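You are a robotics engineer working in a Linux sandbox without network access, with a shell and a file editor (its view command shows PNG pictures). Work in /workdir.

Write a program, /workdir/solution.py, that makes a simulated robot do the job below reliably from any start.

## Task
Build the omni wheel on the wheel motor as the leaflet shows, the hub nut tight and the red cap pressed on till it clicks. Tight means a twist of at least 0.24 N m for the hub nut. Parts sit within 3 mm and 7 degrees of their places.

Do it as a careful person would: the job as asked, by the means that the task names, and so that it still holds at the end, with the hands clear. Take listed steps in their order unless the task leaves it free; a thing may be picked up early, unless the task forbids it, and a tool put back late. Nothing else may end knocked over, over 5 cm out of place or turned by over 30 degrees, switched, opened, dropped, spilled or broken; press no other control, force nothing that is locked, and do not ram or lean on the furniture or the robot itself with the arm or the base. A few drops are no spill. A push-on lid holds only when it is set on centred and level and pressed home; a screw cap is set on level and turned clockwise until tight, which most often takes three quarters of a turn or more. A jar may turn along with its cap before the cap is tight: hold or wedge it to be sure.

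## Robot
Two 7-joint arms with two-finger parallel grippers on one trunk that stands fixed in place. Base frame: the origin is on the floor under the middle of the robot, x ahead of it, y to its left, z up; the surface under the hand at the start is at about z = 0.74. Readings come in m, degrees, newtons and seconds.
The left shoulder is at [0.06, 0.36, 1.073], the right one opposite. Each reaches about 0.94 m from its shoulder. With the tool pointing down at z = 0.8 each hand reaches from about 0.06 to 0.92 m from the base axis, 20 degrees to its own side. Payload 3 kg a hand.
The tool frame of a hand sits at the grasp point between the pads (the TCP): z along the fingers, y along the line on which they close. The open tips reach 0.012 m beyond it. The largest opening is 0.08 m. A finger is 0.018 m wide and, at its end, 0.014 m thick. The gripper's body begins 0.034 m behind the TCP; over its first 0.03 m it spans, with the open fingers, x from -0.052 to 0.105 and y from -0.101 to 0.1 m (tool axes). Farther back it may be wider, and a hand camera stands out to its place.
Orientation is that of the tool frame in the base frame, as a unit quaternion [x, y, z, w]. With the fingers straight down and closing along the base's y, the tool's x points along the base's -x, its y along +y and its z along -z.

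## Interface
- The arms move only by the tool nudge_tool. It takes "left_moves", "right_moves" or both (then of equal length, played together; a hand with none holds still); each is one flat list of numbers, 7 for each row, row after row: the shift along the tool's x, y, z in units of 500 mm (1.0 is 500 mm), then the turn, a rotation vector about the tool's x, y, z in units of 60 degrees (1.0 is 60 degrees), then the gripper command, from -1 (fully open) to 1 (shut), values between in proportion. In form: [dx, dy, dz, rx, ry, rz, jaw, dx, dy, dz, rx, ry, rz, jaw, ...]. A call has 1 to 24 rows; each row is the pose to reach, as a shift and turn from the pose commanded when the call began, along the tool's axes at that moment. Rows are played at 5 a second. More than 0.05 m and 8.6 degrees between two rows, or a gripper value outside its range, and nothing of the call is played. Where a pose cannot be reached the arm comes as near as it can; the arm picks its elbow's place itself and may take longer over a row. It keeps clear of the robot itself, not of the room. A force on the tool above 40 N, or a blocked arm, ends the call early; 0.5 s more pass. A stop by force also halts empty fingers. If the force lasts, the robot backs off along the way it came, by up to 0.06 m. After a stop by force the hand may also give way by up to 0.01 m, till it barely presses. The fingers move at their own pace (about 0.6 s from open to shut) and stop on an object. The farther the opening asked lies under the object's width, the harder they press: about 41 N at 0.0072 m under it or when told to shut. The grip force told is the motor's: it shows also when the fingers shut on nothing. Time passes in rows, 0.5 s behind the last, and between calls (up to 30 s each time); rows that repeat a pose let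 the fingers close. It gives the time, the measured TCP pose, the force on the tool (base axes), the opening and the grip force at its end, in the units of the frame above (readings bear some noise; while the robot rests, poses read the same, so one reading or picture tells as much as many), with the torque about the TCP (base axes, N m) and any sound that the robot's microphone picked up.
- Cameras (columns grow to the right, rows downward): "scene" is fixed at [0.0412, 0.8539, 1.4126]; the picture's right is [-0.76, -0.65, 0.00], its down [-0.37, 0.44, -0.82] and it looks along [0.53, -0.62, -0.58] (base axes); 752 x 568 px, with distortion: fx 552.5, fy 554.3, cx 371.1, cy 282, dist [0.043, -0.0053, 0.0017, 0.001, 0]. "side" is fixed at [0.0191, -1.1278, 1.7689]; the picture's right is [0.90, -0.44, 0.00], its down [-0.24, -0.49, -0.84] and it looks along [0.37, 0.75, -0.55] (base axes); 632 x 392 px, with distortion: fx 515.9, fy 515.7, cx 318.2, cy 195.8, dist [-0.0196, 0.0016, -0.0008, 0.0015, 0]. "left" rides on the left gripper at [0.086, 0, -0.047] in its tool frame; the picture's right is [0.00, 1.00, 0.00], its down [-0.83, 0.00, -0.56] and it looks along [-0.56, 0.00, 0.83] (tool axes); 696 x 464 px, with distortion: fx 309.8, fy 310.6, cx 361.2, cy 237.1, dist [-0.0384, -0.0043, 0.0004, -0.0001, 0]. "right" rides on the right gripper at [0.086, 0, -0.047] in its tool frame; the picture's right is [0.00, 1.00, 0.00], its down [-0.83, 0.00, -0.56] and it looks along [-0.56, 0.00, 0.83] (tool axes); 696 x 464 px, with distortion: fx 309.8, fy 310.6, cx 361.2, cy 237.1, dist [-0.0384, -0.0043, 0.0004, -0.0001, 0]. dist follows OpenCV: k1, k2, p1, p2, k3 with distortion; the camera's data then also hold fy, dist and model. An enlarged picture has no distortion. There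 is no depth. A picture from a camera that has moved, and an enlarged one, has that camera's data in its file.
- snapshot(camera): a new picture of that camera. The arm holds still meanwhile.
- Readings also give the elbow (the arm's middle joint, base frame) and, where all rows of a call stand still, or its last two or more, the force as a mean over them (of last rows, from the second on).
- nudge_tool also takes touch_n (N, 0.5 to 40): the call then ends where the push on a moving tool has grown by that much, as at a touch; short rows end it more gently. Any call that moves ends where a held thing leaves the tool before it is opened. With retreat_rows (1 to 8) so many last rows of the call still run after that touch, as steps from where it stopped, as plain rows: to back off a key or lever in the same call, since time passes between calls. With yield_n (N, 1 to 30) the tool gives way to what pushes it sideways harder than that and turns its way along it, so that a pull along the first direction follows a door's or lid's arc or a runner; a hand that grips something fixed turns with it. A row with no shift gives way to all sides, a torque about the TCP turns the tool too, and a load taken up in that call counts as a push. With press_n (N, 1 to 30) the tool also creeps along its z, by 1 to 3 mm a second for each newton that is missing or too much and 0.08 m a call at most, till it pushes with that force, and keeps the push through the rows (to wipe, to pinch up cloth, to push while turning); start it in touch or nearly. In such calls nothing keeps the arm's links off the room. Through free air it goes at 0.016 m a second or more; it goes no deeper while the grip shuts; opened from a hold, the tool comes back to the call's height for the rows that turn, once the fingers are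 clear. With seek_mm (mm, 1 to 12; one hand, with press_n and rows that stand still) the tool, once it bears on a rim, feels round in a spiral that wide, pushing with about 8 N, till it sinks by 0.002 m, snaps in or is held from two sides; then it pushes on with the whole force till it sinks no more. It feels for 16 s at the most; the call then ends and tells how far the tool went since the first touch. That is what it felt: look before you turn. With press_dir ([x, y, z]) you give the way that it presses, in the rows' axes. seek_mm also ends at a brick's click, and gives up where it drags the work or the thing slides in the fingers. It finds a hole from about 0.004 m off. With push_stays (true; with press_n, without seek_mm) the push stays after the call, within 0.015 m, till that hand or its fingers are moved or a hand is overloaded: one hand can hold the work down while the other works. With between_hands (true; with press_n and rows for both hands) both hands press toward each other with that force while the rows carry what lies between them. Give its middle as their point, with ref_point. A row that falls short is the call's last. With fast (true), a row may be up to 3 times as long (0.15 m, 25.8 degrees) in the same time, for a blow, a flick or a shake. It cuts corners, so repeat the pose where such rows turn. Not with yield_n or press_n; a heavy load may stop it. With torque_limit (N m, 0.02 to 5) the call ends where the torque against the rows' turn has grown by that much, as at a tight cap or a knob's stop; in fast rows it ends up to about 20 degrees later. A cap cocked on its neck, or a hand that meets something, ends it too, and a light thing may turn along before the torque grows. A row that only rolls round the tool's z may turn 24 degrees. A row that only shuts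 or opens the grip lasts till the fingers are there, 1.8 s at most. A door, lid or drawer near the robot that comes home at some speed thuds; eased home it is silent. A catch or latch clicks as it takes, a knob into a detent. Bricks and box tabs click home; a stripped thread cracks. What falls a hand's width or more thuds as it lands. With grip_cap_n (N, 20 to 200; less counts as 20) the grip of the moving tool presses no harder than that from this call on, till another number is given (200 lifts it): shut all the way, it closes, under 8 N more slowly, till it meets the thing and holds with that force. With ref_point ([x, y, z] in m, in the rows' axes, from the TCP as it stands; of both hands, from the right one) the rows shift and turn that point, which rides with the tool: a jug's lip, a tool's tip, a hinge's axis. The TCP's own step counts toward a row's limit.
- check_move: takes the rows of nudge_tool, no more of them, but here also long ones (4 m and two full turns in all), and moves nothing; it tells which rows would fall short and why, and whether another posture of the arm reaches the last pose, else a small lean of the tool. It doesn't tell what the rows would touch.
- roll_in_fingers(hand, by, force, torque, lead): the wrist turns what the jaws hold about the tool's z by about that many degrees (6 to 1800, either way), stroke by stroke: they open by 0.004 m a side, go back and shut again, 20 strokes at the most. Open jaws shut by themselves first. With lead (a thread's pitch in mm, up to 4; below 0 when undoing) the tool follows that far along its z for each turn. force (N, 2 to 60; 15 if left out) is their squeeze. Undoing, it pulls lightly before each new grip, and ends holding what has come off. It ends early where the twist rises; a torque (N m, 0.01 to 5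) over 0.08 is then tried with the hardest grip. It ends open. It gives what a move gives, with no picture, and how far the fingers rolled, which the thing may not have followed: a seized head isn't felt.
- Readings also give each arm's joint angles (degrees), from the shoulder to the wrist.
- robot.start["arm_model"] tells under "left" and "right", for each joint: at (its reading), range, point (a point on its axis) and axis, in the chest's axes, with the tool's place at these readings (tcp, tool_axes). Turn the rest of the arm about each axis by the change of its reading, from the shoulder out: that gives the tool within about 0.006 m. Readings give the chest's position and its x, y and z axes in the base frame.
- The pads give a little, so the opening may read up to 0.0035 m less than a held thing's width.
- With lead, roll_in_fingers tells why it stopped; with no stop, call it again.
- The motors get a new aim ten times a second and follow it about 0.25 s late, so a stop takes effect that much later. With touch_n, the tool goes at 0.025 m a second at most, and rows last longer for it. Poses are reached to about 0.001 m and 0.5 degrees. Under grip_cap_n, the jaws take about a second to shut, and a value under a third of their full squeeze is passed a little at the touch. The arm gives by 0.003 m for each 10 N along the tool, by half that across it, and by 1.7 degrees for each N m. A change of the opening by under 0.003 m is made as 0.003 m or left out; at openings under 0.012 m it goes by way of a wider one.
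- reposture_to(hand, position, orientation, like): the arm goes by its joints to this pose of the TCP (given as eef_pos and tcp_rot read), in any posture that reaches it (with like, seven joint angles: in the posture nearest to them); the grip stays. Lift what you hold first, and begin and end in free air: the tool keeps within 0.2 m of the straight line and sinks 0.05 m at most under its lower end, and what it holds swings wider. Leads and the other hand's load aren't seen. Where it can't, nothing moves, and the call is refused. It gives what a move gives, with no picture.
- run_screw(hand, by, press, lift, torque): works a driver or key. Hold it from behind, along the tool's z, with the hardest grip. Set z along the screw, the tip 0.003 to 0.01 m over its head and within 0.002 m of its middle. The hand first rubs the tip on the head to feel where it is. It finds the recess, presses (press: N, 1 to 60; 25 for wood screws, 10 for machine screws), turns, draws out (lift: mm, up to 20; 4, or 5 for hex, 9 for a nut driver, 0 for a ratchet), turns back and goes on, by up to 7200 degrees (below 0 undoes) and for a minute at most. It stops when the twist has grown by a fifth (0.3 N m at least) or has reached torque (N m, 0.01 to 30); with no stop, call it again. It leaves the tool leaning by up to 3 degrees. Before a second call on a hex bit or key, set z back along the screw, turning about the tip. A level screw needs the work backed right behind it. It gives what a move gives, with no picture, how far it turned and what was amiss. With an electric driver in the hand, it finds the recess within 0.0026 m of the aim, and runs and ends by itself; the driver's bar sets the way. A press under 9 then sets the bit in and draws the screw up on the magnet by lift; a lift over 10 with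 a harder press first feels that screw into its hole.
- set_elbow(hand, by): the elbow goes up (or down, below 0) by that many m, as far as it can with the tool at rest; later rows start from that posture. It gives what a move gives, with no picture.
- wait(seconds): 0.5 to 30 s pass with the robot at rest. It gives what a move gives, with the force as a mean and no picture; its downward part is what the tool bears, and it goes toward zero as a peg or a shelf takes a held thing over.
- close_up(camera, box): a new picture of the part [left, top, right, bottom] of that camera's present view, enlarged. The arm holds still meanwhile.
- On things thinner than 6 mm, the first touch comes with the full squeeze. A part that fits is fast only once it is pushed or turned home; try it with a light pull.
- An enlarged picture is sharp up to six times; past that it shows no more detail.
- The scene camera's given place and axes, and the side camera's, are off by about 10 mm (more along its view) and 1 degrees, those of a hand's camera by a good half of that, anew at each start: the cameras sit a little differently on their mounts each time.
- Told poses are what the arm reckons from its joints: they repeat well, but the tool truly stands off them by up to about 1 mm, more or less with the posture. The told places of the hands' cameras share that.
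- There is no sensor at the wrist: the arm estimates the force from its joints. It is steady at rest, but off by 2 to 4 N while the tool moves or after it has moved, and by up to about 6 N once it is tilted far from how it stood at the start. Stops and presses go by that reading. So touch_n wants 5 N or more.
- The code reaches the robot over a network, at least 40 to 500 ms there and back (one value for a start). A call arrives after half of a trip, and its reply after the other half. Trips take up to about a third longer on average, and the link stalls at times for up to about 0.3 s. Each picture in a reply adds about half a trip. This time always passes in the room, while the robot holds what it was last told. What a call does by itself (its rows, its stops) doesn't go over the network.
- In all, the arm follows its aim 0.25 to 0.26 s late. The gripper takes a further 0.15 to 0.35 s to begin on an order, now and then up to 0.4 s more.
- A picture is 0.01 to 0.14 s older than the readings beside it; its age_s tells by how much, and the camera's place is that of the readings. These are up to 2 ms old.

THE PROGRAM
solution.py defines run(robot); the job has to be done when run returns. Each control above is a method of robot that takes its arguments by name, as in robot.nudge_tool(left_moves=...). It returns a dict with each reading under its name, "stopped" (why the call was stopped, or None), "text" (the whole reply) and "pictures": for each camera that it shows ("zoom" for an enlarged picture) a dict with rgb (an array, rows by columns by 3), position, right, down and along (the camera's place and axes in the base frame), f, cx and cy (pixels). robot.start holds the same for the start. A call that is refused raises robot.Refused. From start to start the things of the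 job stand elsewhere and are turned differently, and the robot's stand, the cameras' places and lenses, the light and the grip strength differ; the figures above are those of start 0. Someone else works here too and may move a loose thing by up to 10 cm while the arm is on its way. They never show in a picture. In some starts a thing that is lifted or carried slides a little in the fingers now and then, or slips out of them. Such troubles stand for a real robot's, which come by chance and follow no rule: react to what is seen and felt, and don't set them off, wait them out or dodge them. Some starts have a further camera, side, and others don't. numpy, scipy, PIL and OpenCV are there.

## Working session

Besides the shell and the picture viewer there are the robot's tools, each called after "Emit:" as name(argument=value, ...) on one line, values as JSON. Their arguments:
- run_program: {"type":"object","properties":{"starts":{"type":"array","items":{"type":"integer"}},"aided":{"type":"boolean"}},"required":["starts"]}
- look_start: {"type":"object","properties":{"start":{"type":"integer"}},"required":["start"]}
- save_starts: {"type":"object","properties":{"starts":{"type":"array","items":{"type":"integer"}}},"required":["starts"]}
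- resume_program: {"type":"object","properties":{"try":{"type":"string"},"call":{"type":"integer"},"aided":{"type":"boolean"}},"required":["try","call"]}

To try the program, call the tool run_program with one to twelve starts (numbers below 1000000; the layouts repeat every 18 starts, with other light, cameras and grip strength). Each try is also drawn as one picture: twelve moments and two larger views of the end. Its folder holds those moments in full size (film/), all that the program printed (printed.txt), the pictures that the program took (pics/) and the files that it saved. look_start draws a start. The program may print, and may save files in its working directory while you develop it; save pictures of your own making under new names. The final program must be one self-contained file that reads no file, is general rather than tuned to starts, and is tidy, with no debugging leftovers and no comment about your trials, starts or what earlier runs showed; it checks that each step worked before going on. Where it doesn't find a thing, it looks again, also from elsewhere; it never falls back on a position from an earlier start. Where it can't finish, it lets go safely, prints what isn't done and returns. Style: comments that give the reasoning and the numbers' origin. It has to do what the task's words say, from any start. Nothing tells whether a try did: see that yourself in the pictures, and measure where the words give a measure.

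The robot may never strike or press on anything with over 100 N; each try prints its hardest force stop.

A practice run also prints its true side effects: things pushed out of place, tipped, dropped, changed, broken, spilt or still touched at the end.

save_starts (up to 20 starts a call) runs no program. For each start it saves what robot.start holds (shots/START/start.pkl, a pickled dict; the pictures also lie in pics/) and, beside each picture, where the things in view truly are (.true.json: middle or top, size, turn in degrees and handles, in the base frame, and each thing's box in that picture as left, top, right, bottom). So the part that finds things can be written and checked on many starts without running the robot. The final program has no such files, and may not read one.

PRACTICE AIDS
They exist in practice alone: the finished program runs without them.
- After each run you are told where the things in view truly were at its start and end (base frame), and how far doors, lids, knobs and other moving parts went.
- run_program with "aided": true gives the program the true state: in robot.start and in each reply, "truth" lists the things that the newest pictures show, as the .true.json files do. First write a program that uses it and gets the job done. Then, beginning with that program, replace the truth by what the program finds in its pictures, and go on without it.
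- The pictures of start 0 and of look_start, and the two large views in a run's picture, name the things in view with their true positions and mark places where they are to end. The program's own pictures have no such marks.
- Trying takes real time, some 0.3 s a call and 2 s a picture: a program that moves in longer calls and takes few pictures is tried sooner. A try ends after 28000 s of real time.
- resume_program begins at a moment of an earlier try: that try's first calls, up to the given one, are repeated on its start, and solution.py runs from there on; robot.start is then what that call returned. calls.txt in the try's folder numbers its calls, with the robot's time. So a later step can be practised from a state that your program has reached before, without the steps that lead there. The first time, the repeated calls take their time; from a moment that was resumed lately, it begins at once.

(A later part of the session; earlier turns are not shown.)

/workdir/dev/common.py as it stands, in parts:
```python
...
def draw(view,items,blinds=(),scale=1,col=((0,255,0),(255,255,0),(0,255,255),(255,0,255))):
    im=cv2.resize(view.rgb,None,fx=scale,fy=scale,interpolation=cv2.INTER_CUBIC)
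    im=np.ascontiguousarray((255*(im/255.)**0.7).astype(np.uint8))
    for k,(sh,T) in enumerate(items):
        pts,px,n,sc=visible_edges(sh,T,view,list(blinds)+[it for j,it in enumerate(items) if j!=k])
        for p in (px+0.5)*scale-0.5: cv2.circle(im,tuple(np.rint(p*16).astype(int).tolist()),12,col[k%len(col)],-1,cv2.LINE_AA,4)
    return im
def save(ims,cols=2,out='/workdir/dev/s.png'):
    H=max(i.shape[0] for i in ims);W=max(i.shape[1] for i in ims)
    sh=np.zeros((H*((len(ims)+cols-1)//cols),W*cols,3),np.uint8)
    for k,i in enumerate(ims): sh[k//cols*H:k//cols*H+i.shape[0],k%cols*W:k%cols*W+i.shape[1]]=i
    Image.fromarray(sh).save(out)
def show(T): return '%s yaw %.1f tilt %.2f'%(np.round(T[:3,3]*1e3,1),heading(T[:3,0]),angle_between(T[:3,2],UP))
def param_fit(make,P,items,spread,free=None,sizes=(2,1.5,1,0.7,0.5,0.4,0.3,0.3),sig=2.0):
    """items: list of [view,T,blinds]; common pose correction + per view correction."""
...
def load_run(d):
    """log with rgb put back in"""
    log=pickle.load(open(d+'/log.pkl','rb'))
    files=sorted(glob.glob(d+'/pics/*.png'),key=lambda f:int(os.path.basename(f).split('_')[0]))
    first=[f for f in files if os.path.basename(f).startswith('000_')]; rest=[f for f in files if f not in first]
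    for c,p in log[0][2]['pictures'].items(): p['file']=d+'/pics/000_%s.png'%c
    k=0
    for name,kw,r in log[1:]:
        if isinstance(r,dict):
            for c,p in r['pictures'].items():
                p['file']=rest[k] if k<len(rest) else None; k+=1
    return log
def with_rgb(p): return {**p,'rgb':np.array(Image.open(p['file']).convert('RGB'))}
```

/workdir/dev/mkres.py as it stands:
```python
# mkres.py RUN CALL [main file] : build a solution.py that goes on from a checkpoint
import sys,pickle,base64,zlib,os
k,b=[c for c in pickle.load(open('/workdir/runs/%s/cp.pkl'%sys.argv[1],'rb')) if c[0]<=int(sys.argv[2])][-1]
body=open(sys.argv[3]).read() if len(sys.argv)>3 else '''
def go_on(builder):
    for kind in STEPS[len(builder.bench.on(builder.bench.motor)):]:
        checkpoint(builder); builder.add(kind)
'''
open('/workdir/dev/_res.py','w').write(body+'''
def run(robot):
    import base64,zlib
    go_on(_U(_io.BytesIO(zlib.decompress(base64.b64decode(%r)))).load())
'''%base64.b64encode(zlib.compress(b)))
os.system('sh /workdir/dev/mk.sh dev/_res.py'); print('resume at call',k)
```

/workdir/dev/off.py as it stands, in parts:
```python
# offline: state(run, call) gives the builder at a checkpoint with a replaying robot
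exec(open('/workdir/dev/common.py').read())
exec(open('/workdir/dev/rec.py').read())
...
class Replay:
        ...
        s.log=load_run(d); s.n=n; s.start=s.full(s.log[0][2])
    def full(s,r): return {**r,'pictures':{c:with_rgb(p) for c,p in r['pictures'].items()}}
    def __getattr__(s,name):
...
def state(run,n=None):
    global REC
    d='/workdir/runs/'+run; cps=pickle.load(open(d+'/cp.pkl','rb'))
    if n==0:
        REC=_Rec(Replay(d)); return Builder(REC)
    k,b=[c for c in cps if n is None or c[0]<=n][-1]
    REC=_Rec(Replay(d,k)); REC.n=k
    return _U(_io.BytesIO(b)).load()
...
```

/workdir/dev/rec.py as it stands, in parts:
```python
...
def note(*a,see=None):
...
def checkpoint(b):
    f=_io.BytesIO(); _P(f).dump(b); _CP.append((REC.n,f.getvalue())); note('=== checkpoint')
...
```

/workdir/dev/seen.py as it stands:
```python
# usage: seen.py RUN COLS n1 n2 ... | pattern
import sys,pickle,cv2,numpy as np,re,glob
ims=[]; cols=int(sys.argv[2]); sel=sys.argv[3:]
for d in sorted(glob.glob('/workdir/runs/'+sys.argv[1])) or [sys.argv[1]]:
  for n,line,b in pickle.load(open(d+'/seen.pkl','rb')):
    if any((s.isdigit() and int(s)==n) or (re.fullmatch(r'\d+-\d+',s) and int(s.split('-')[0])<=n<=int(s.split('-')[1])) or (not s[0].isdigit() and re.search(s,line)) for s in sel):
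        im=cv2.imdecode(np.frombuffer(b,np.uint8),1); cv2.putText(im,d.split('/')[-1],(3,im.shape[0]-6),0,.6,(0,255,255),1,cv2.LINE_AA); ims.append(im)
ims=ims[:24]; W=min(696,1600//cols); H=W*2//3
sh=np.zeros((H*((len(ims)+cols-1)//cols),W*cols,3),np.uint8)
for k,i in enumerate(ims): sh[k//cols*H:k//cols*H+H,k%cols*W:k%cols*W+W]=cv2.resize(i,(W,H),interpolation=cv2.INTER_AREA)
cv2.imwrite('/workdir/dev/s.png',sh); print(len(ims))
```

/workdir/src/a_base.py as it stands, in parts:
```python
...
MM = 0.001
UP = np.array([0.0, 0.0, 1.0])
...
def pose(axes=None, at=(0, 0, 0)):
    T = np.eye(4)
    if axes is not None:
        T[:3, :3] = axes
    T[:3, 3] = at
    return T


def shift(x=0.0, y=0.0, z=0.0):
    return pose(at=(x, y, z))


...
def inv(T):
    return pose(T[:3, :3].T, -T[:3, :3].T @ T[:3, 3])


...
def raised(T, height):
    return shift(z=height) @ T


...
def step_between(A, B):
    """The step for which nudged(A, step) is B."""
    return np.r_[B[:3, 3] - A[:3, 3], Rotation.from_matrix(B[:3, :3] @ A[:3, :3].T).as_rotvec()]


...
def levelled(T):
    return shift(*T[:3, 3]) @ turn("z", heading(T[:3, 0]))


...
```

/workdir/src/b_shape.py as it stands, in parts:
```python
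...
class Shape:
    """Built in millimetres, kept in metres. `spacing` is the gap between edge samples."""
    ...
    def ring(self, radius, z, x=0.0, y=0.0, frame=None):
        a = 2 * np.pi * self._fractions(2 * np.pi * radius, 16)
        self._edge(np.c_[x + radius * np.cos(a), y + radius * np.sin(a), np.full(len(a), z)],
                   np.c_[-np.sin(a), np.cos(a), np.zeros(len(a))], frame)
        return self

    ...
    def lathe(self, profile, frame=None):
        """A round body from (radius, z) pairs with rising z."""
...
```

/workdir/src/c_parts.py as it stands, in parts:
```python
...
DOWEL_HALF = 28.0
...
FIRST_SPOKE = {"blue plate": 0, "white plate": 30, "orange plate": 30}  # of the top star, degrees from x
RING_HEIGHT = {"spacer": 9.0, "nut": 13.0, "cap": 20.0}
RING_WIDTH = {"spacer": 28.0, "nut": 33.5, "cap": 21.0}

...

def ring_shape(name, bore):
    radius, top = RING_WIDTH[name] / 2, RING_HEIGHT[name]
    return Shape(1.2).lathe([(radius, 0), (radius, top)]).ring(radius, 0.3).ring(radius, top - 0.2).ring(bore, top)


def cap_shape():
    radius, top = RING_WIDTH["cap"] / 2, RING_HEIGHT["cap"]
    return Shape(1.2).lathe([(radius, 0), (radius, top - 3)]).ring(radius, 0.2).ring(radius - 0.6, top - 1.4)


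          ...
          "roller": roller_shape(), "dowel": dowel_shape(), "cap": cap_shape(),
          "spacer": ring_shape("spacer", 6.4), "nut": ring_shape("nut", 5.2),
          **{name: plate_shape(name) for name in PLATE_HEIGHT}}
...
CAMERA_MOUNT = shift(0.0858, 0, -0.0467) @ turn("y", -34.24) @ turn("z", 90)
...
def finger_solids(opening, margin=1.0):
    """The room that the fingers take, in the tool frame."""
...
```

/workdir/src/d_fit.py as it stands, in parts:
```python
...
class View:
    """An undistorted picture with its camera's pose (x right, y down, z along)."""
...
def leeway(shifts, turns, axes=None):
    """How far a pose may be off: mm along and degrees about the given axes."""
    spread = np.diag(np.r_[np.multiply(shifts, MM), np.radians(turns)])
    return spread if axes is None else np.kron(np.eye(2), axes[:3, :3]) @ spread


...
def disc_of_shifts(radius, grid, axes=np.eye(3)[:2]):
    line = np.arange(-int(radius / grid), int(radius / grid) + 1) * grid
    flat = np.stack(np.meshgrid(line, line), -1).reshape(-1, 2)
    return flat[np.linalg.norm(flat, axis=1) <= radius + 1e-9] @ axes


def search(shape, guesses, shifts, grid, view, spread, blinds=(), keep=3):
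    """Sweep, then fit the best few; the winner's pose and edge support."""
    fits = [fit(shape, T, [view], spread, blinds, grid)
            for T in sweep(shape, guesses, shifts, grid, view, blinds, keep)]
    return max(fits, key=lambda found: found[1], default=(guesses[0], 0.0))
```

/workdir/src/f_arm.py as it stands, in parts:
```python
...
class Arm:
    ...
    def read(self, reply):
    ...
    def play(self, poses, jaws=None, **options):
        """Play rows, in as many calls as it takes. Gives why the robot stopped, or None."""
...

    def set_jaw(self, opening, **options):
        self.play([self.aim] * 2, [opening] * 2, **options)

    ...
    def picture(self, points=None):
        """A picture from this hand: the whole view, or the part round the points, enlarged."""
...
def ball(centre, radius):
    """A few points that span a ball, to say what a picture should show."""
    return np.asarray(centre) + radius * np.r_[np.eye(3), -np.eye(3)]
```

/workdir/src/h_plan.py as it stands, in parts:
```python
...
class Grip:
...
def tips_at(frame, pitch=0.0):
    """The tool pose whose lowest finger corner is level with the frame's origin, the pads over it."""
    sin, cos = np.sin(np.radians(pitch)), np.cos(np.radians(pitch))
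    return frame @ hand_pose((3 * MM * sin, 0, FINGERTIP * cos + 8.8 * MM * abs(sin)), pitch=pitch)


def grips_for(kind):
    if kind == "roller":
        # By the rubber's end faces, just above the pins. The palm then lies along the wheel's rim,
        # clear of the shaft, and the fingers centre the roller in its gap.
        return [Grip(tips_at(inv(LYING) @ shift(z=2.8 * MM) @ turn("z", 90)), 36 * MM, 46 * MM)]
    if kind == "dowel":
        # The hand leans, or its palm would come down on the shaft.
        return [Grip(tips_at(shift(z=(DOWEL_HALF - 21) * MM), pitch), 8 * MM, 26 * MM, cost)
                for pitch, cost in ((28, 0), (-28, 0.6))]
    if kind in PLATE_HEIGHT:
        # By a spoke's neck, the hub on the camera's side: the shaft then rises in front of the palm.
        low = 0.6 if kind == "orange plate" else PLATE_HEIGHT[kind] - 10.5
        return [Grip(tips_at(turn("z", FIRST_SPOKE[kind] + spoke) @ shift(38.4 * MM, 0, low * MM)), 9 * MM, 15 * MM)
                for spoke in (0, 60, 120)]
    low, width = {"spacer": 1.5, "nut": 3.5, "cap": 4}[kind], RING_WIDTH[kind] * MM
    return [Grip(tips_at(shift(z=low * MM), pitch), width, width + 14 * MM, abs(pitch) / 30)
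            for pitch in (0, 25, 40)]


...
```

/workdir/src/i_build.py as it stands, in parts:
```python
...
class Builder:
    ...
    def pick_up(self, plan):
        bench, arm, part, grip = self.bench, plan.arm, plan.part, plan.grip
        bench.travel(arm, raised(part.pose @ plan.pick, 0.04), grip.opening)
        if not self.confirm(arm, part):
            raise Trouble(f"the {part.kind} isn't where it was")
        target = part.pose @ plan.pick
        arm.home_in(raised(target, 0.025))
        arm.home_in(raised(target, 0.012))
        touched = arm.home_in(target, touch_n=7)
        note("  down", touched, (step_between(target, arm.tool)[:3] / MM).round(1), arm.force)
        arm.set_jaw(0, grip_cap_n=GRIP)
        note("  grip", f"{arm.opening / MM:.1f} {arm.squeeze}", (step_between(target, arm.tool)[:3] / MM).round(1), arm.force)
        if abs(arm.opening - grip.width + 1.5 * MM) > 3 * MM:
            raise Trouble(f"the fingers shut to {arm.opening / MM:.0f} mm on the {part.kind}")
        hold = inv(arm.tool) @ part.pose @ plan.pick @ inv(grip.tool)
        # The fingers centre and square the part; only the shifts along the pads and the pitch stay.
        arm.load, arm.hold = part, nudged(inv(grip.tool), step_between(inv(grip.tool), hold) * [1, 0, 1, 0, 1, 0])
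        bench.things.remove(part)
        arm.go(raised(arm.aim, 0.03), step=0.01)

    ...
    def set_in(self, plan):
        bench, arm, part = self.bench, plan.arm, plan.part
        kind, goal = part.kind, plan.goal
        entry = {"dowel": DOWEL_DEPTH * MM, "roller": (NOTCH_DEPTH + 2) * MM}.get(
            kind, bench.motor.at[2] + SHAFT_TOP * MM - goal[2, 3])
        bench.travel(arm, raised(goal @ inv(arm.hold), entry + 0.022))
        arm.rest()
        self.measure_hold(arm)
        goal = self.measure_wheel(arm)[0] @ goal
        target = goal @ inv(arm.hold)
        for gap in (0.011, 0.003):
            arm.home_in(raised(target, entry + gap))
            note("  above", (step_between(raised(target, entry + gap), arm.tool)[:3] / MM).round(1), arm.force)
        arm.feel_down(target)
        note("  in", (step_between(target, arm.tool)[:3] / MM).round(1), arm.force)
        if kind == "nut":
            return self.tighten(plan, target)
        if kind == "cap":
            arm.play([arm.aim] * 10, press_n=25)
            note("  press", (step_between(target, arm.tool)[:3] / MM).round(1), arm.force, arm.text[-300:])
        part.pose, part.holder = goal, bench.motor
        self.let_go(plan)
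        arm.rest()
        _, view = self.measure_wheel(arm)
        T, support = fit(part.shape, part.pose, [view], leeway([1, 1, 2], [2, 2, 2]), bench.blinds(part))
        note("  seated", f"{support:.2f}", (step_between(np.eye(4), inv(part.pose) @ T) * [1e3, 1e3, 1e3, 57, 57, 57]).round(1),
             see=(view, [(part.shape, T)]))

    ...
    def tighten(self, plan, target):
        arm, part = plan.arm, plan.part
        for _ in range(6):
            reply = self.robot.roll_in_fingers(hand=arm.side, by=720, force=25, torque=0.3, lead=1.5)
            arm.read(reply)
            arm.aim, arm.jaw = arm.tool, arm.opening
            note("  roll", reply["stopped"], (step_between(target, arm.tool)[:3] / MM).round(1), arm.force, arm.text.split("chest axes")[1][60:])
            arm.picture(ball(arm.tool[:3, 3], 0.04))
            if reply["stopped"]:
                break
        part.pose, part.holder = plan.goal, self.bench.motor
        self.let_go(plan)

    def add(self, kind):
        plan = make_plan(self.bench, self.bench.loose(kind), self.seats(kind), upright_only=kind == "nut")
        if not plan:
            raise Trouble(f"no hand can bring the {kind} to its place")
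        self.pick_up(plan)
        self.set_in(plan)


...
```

View /workdir/dev/s.png

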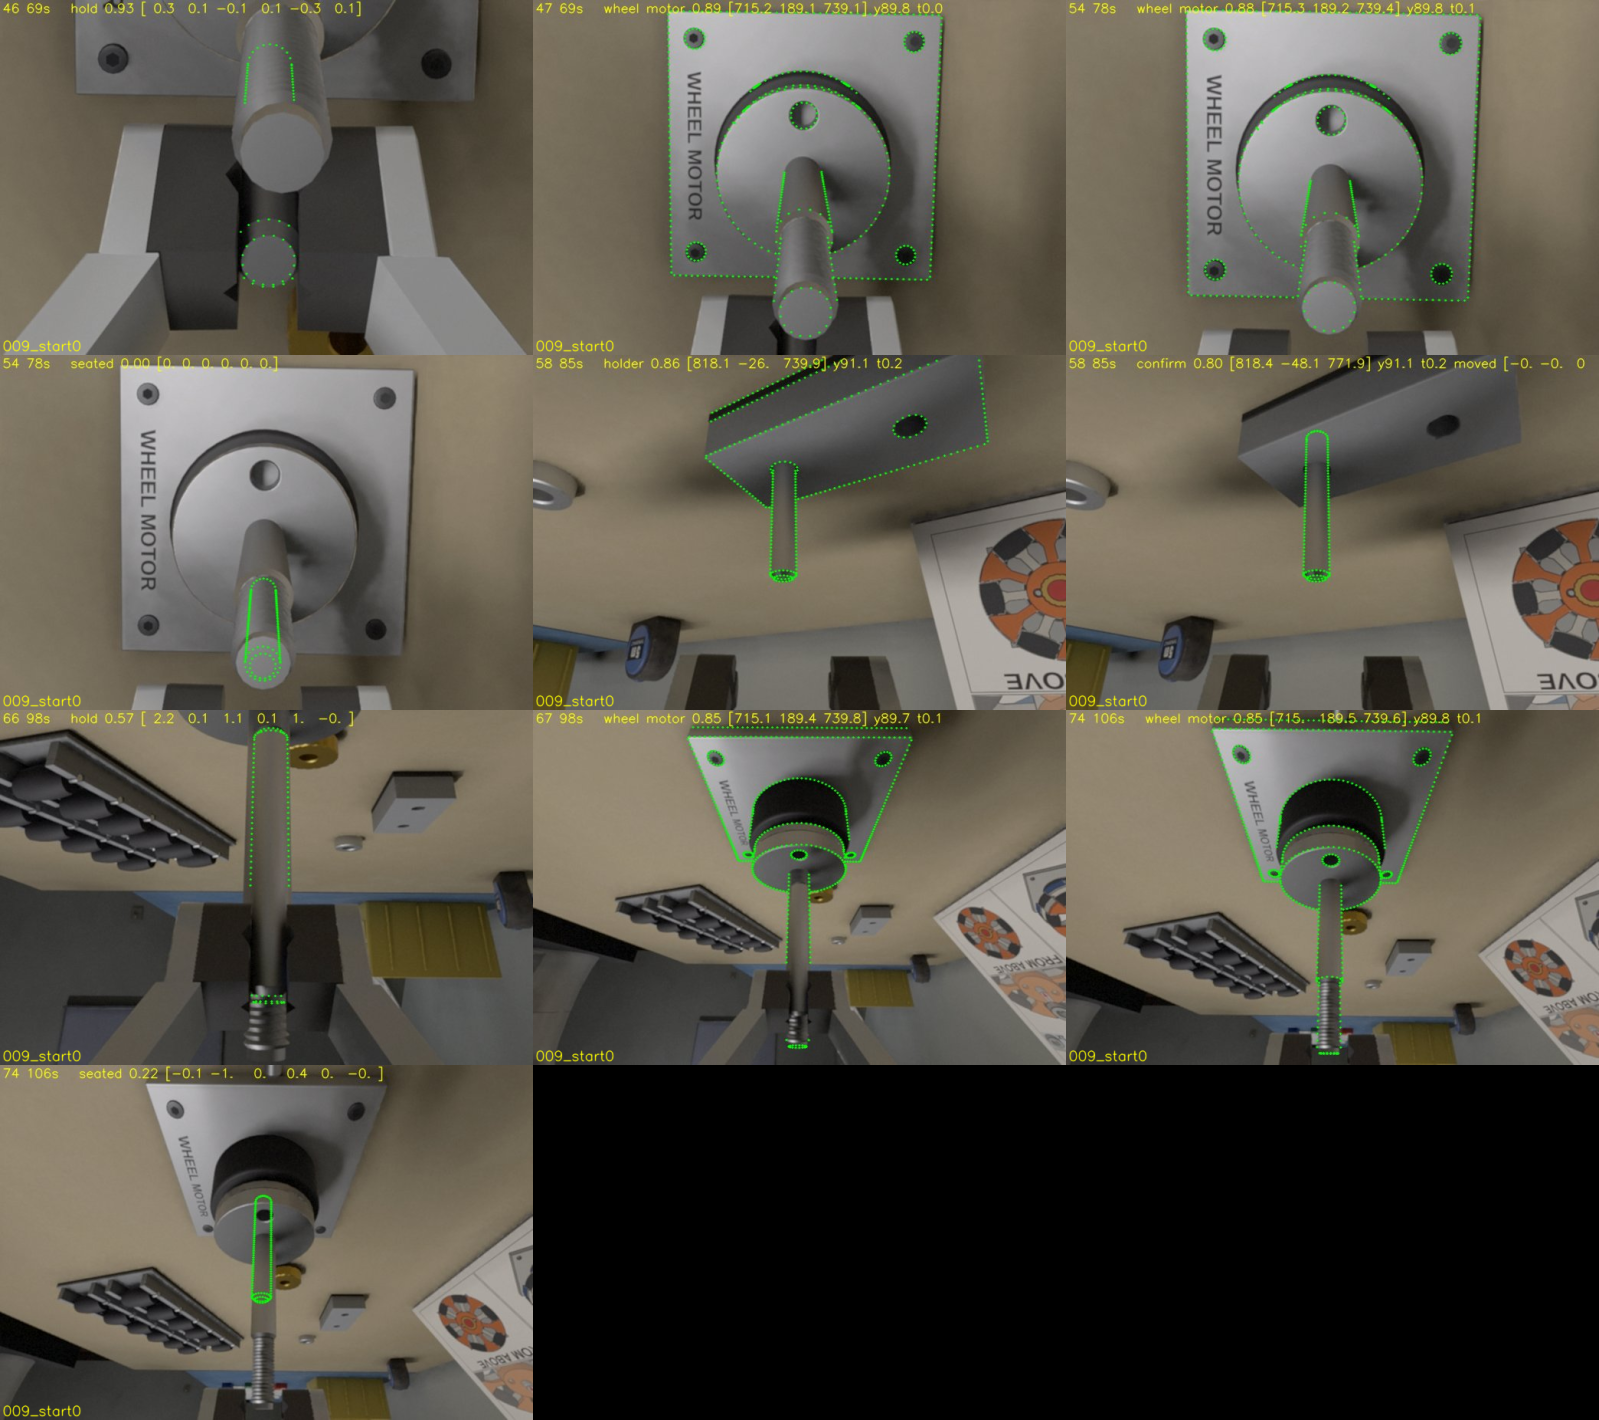

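```bash
cd /workdir && cat >> dev/off.py <<'EOF'
def view_at(run,n,b):
    log=load_run('/workdir/runs/'+run); side=log[n][1]['camera']; arm=[a for a in b.bench.arms if a.side==side][0]
    k=max(i for i in range(n) if isinstance(log[i][2],dict) and side+'_eef_pos' in log[i][2]); arm.read(log[k][2])
    v=View(with_rgb(list(log[n][2]['pictures'].values())[0])); v.tool=pose((v.camera@inv(CAMERA_MOUNT))[:3,:3],arm.tool[:3,3]); v.camera=v.tool@arm.mount
    v.blinds=[(finger_solids(arm.opening),v.tool)]; return v
EOF
cat > dev/t.py <<'EOF'
exec(open('/workdir/dev/off.py').read())
b=state('009_start0')
def nut(P):
    s=Shape(1.2).lathe([(P['r'],P['z0']),(P['r'],P['z1'])]).lathe([(P['c'],0),(P['c'],P['z0'])])
    return s.ring(P['r2'],P['z0']).ring(P['r2'],P['z1']).ring(P['b'],P['z1']).ring(P['c'],0)
vs=[view_at('010_start0',n,b) for n in (15,20)]
P=dict(r=16.8,r2=16.5,z0=4.,z1=14.,c=10.,b=5.2); T=shift(.5008,.2474,.7395)
items=[]
for v in vs:
    T1,s=search(nut(P),[T],disc_of_shifts(.004,.001),.001,v,leeway([2,2,.5],[.1]*3)); items.append([v,T1,[]])
P=param_fit(nut,P,items,leeway([1,1,.1],[.1]*3))
ims=[draw(v,[(nut(P),T)]) for v,T,_ in items]
v=view_at('010_start0',34,b)
T,s=search(nut(P),[shift(.7152,.1895,z) for z in np.arange(.85,.88,.001)],disc_of_shifts(.001,.001),.001,v,leeway([.5,.5,2],[2,2,.1])); print(show(T),s,show(v.tool)); ims.append(draw(v,[(nut(P),T)]))
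v=view_at('010_start0',28,b)
T,s=search(nut(P),[levelled(v.tool)@shift(z=-z) for z in np.arange(.012,.02,.001)],disc_of_shifts(.002,.001),.001,v,leeway([1,1,2],[2,2,.1])); print(show(inv(v.tool)@T),s); ims.append(draw(v,[(nut(P),T)]))
save([cv2.resize(i,(600,400)) for i in ims],2)
EOF
python3 dev/t.py
```

```text
{'r': 16.41, 'r2': 15.71, 'z0': 4.0, 'z1': 12.67, 'c': 10.4, 'b': 5.42}
   [501.3 251.2 739.6] yaw 0.0 tilt 0.01 0.24
   [500.1 253.  739.1] yaw -0.0 tilt 0.00 0.48
[715.3 188.6 879.8] yaw -0.0 tilt 1.27 0.55 [713.8 189.6 890.5] yaw 129.9 tilt 178.77
[-2.  -1.  15.9] yaw 0.0 tilt 176.09 0.5462962962962963
```

View /workdir/dev/s.png

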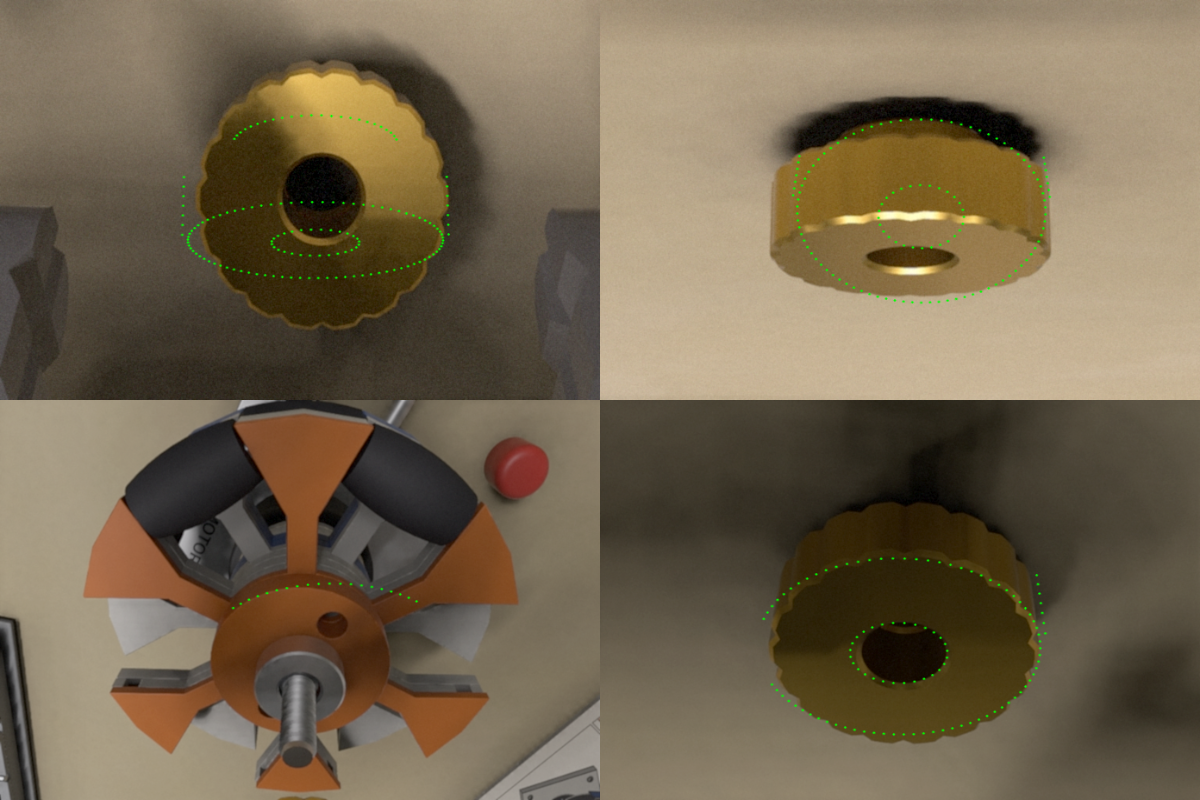

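```bash
cd /workdir && python3 - <<'EOF'
p='dev/common.py'; s=open(p).read()
s=s.replace("    k=0\n    for name,kw,r in log[1:]","    k=max(0,len(rest)-sum(len(r['pictures']) for _,_,r in log[1:] if isinstance(r,dict)))\n    for name,kw,r in log[1:]")
open(p,'w').write(s)
p='dev/off.py'; s=open(p).read()
s=s.replace("for c,p in r['pictures'].items()}}","for c,p in r['pictures'].items() if os.path.exists(p['file'] or '')}}")
open(p,'w').write(s)
EOF
python3 dev/t.py; ls runs/009_start0/pics | wc -l
```

```text
{'r': 17.07, 'r2': 17.09, 'z0': 4.95, 'z1': 14.0, 'c': 9.68, 'b': 5.35}
   [499.7 250.6 740.5] yaw 0.0 tilt 0.08 0.93
   [500.2 248.4 740. ] yaw 0.0 tilt 0.07 0.83
[715.6 188.7 859.1] yaw -0.0 tilt 0.22 0.8170731707317073 [713.8 189.6 890.5] yaw 129.9 tilt 178.77
[ 0.6  0.1 16.4] yaw 0.0 tilt 179.66 0.8538461538461538
122
```

View /workdir/dev/s.png

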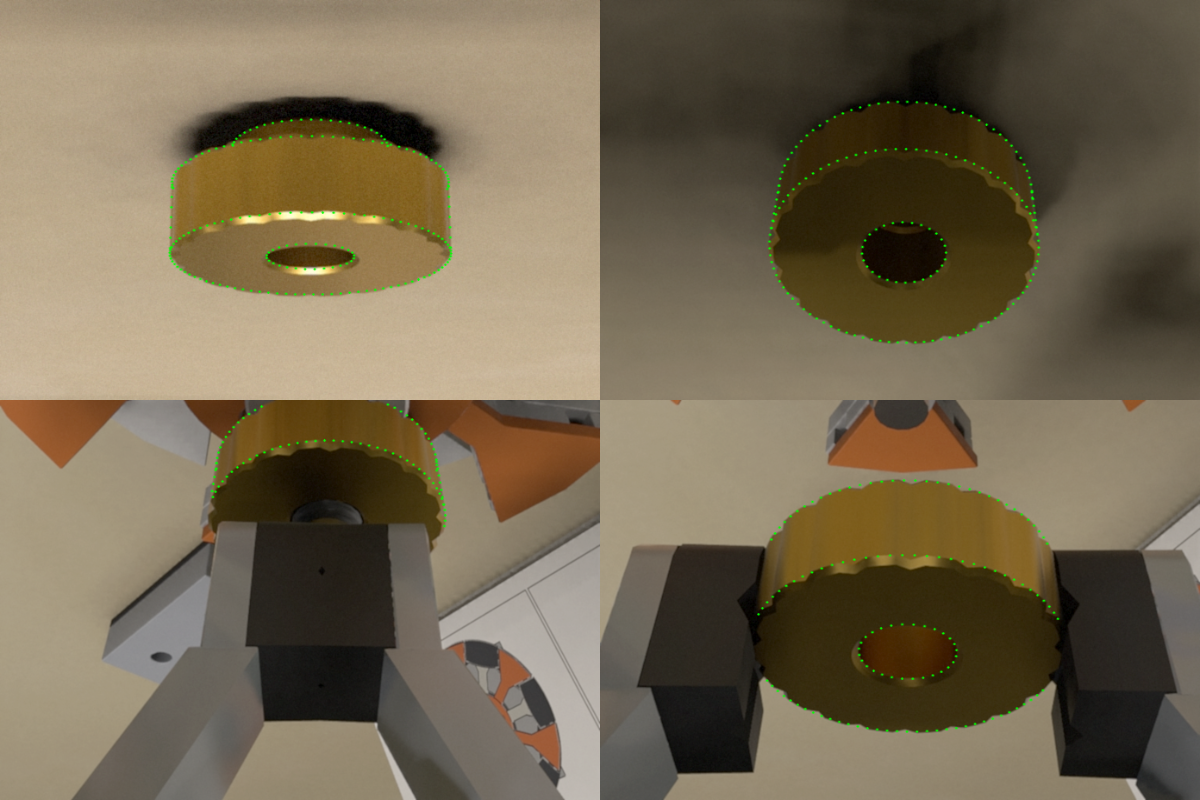

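```bash
cd /workdir && python3 - <<'EOF'
p='/workdir/src/c_parts.py'; s=open(p).read()
a=s.index("def ring_shape"); b=s.index("def cap_shape")
s=s[:a]+'''def spacer_shape():
    return Shape(1.2).lathe([(14, 0), (14, 9)]).ring(14, 0.3).ring(14, 8.8).ring(6.4, 9).ring(6.4, 0)


def nut_shape():
    """A knurled disc on a collar."""
    shape = Shape(1.2).lathe([(9.7, 0), (9.7, 5)]).lathe([(17, 5), (17, 14)])
    return shape.ring(9.7, 0).ring(17, 5).ring(17, 14).ring(5.35, 14).ring(5.35, 0)


'''+s[b:]
s=s.replace('ring_shape("spacer", 6.4)','spacer_shape()').replace('ring_shape("nut", 5.2)','nut_shape()').replace('"nut": 13.0','"nut": 14.0').replace('"nut": 33.5','"nut": 34.0')
open(p,'w').write(s)
p='/workdir/src/h_plan.py'; s=open(p).read()
s=s.replace('''        return [Grip(tips_at(shift(z=(DOWEL_HALF - 21) * MM), pitch), 8 * MM, 26 * MM, cost)
                for pitch, cost in ((28, 0), (-28, 0.6))]''','''        return [Grip(tips_at(shift(side * 4.8 * MM, 0, (DOWEL_HALF - 19) * MM), side * 16), 8 * MM, 26 * MM, cost)
                for side, cost in ((1, 0), (-1, 0.8))]''').replace('"nut": 3.5','"nut": 1.5')
open(p,'w').write(s)
p='/workdir/src/f_arm.py'; s=open(p).read()
s=s.replace('''    def set_jaw(self''','''    def press_down(self, force, rows, **options):
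        down = [float(number) for number in self.aim[:3, :3].T @ -UP]
        self.play([self.aim] * rows, press_n=force, press_dir=down, **options)

    def set_jaw(self''')
open(p,'w').write(s)
p='/workdir/src/i_build.py'; s=open(p).read()
s=s.replace('''        if kind == "nut":
            return''','''        if arm.tool[2, 3] - target[2, 3] > entry - 3 * MM:
            arm.press_down(8, 2, seek_mm=2.5)
            note("  seek", (step_between(target, arm.tool)[:3] / MM).round(1), arm.force)
        if kind == "nut":
            return''')
s=s.replace("arm.play([arm.aim] * 10, press_n=25)","arm.press_down(28, 10)").replace(", arm.force, arm.text[-300:])",", arm.force)")
s=s.replace("lead=1.5","lead=2").replace(', arm.text.split("chest axes")[1][60:])',', arm.moment, arm.opening)').replace("by=720","by=540")
s=s.replace('''            arm.picture(ball(arm.tool[:3, 3], 0.04))
''','''            view = arm.picture(ball(arm.tool[:3, 3] - 0.01 * UP, 0.03))
            T, support = search(part.shape, [raised(plan.goal, z * MM) for z in range(-2, 20)], disc_of_shifts(MM, MM), MM, view, leeway([.5, .5, 2], [1, 1, .1]))
            note("  nut at", T, support, see=(view, [(part.shape, T)]))
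''')
open(p,'w').write(s)
EOF
cat > dev/m1.py <<'EOF'
def go_on(b):
    b.add('nut')
    checkpoint(b)
    b.add('cap')
    checkpoint(b)
EOF
python3 dev/mkres.py 010_start0 15 dev/m1.py; tail -22 runs/010_start0/calls.txt | head -3
```

```text
1482 solution.py
resume at call 15
258 370.9 s close_up
259 377.5 s nudge_tool
260 377.6 s check_move
```

Emit:
resume_program(try="010_start0", call=258)

```text
start 0: the program ran to its end; ended at 590 s after 29 calls; force stops 0; side effects: none; picture: runs/011_start0/film.png
truly, at the start (base frame, m): blue star plate middle [0.691, 0.386, 0.746], turned 96.0 degrees; white star plate middle [0.584, 0.601, 0.751], turned -107.0 degrees; orange star plate middle [0.882, 0.511, 0.747], turned -74.0 degrees; rubber roller middle [0.514, 0.022, 0.759], turned 18.0 degrees; rubber roller middle [0.527, -0.018, 0.759], turned 18.0 degrees; rubber roller middle [0.539, -0.058, 0.759], turned 18.0 degrees; rubber roller middle [0.552, -0.098, 0.759], turned 18.0 degrees; rubber roller middle [0.565, -0.138, 0.759], turned 18.0 degrees; rubber roller middle [0.578, -0.178, 0.759], turned 18.0 degrees; rubber roller middle [0.579, 0.043, 0.759], turned 18.0 degrees; rubber roller middle [0.591, 0.003, 0.759], turned 18.0 degrees; rubber roller middle [0.604, -0.037, 0.759], turned 18.0 degrees; rubber roller middle [0.617, -0.077, 0.759], turned 18.0 degrees; rubber roller middle [0.63, -0.117, 0.759], turned 18.0 degrees; rubber roller middle [0.643, -0.157, 0.759], turned 18.0 degrees; drive dowel middle [0.818, -0.004, 0.772], turned -89.0 degrees
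truly, at the end (base frame, m): blue star plate middle [0.715, 0.19, 0.798], turned 90.0 degrees; white star plate middle [0.715, 0.19, 0.815], turned -90.0 degrees; orange star plate middle [0.715, 0.19, 0.833], turned -90.0 degrees; rubber roller middle [0.684, 0.243, 0.801], turned 30.0 degrees; rubber roller middle [0.653, 0.19, 0.801], turned 89.0 degrees; rubber roller middle [0.539, -0.058, 0.759], turned 18.0 degrees; rubber roller middle [0.552, -0.098, 0.759], turned 18.0 degrees; rubber roller middle [0.565, -0.138, 0.759], turned 18.0 degrees; rubber roller middle [0.578, -0.178, 0.759], turned 18.0 degrees; rubber roller middle [0.662, 0.221, 0.823], turned 59.0 degrees; rubber roller middle [0.715, 0.251, 0.823], turned 0.0 degrees; rubber roller middle [0.604, -0.037, 0.759], turned 18.0 degrees; rubber roller middle [0.617, -0.077, 0.759], turned 18.0 degrees; rubber roller middle [0.63, -0.117, 0.759], turned 18.0 degrees; rubber roller middle [0.643, -0.157, 0.759], turned 18.0 degrees; drive dowel middle [0.718, 0.275, 0.744], turned -179.0 degrees
^^^^^^^^^^^^^^^^^^^^^^^^^^^^^^^^^^^^^^^^^^^^^^^^^^^^^^^^^^^^
  File "solution.py", line 1426, in go_on
    b.add('cap')
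    ~~~~~^^^^^^^
  File "solution.py", line 1408, in add
    raise Trouble(f"no hand can bring the {kind} to its place")
<run_path>.Trouble: no hand can bring the cap to its place
```

```bash
cd /workdir && cat runs/011*/notes.txt; python3 dev/seen.py 011_start0 3 "nut at" hold seated confirm
```

```text
2 378s plan nut left cost 1.29 of 92 -60/0 -60/0
5 383s   confirm 0.82 [500.4 248.3 740.4] y180.0 t0.0 moved [ 0.4 -1.7  0.6]
8 388s   down None [-0.5 -1.  -0.4] [0.9 1.9 2.1]
9 389s   grip 32.5 41.4 [-0.3 -1.2  0.7] [1.  0.8 4.2]
13 395s   hold 0.83 [-0.1  0.  -0.4  0.1 -0.5 -0. ]
14 395s   wheel orange plate 0.77 [715.4 189.8 825.7] y89.8 t0.0
15 397s   above [0.4 0.2 0.3] [ 0.7  1.  -0.8]
16 398s   above [-0.1  0.7  0.8] [ 0.2  1.4 -0.7]
17 400s    TEXT stopped in row 6 (left hand): touch
17 400s   in [ 0.4 -0.9 10. ] [-0.5  2.9  3.4]
18 442s    TEXT fingers rolled: 540.0 | strokes: 5
18 442s   roll None [-0.4 -0.1  8.5] [0.1 2.1 0.8] [-0.15 -0.06 -0.09] 0.0506
19 442s   nut at [714.9 189.4 857.6] y-59.8 t0.4 0.8011363636363636
20 486s    TEXT fingers rolled: 540.0 | strokes: 5
20 486s   roll None [-0.4 -0.   7.6] [0.7 2.8 0.1] [-0.26  0.11 -0.2 ] 0.0506
21 486s   nut at [715.  189.4 855.2] y-59.8 t0.1 0.7897727272727273
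22 529s    TEXT fingers rolled: 540.0 | strokes: 5
22 529s   roll None [-0.2 -0.7  6.5] [ 0.1  3.1 -0.1] [-0.22 -0.02 -0.11] 0.0507
23 529s   nut at [714.9 189.3 853. ] y-59.8 t0.1 0.7840909090909091
24 572s    TEXT fingers rolled: 540.0 | strokes: 5
24 572s   roll None [-0.4 -0.4  4.9] [ 0.2  1.1 -0.2] [-0.17 -0.03  0.08] 0.0507
25 572s   nut at [715.  189.5 850.6] y-59.8 t0.0 0.7897727272727273
26 587s    TEXT fingers rolled: 2.0 | strokes: 2 | stopped: the twist at the wrist rose to the torque asked for
26 587s   roll the twist at the wrist rose to the torque asked for [-0.3 -0.5  4.8] [-0.3  2.5 -0.4] [-0.16 -0.1   0.08] 0.0507
27 587s   nut at [715.2 189.4 850.5] y-59.8 t0.3 0.7873563218390804
29 590s === checkpoint
29 590s CRASH ^^^^^^^^^^^^^^^^^^^^^^^^^^^^^^^^^^^^^^^^^^^^^^^^^^^^^^^^^^^^^^^^^^^^^^^^^^^^^^^^^^^^^^^^^^^^^^^^^^^^^^^^^^^^^^^^^^^^^^^^^^^^^^^^^^^^^^^^^^^^^^^^^^^^^^^^^^^^^^^^^^^^^^^^^^^^^^^^^^^^^^^^^^^^^^^^^^^^^^^^^^^^^^^^^^^^^^^^^^^^^^^^^^^^^^^^^^^^^^^^^^^^^^^^^^^^^^^^^^^^^^^^^^^^^^^^^^^^^^^^^^^^^^^^^^^^^^^^^^^^^^^^^^^^^^^^^^^^^^^^^^^^^^^^^^^^^^^^^^^^^^^^^^^^^^^^^^^^^^^^^^^^^^^^^^^^^^^^^^^^^^^^^^^^^^^^^^^^^^^^^^^^^^^^^^^^^^^^^^^^^^^^^^^^^^^^^^^^^^^^^^^^^^^^^^^^^^^^^^^^^^^^^^^^^^^^^^^^^^^^^^^^^^^^^^^^^^^^^^^^^^^^^^^^^^^^^^^^^^^^^^^^^^^^^^^^^^^^^^^^^^^^^^^^^^^^^^^^^^^^^^^^^^^^^^^^^^^^^^^^^^^^^^^^^^^^^^^^^^^^^^^^^^^^^^^^^^^^^^^^^^^^^^^^^^^^^^^^^^^^^^^^^^^^^^^^^^^^^^^^
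  File "solution.py", line 1426, in go_on
    b.add('cap')
    ~~~~~^^^^^^^
  File "solution.py", line 1408, in add
    raise Trouble(f"no hand can bring the {kind} to its place")
<run_path>.Trouble: no hand can bring the cap to its place

29 590s real 202 cpu 3 {'nudge_tool': [13, 19.8], 'check_move': [1, 0.2], 'wait': [2, 1.5], 'close_up': [8, 10.0], 'roll_in_fingers': [5, 167.8]}
7
```

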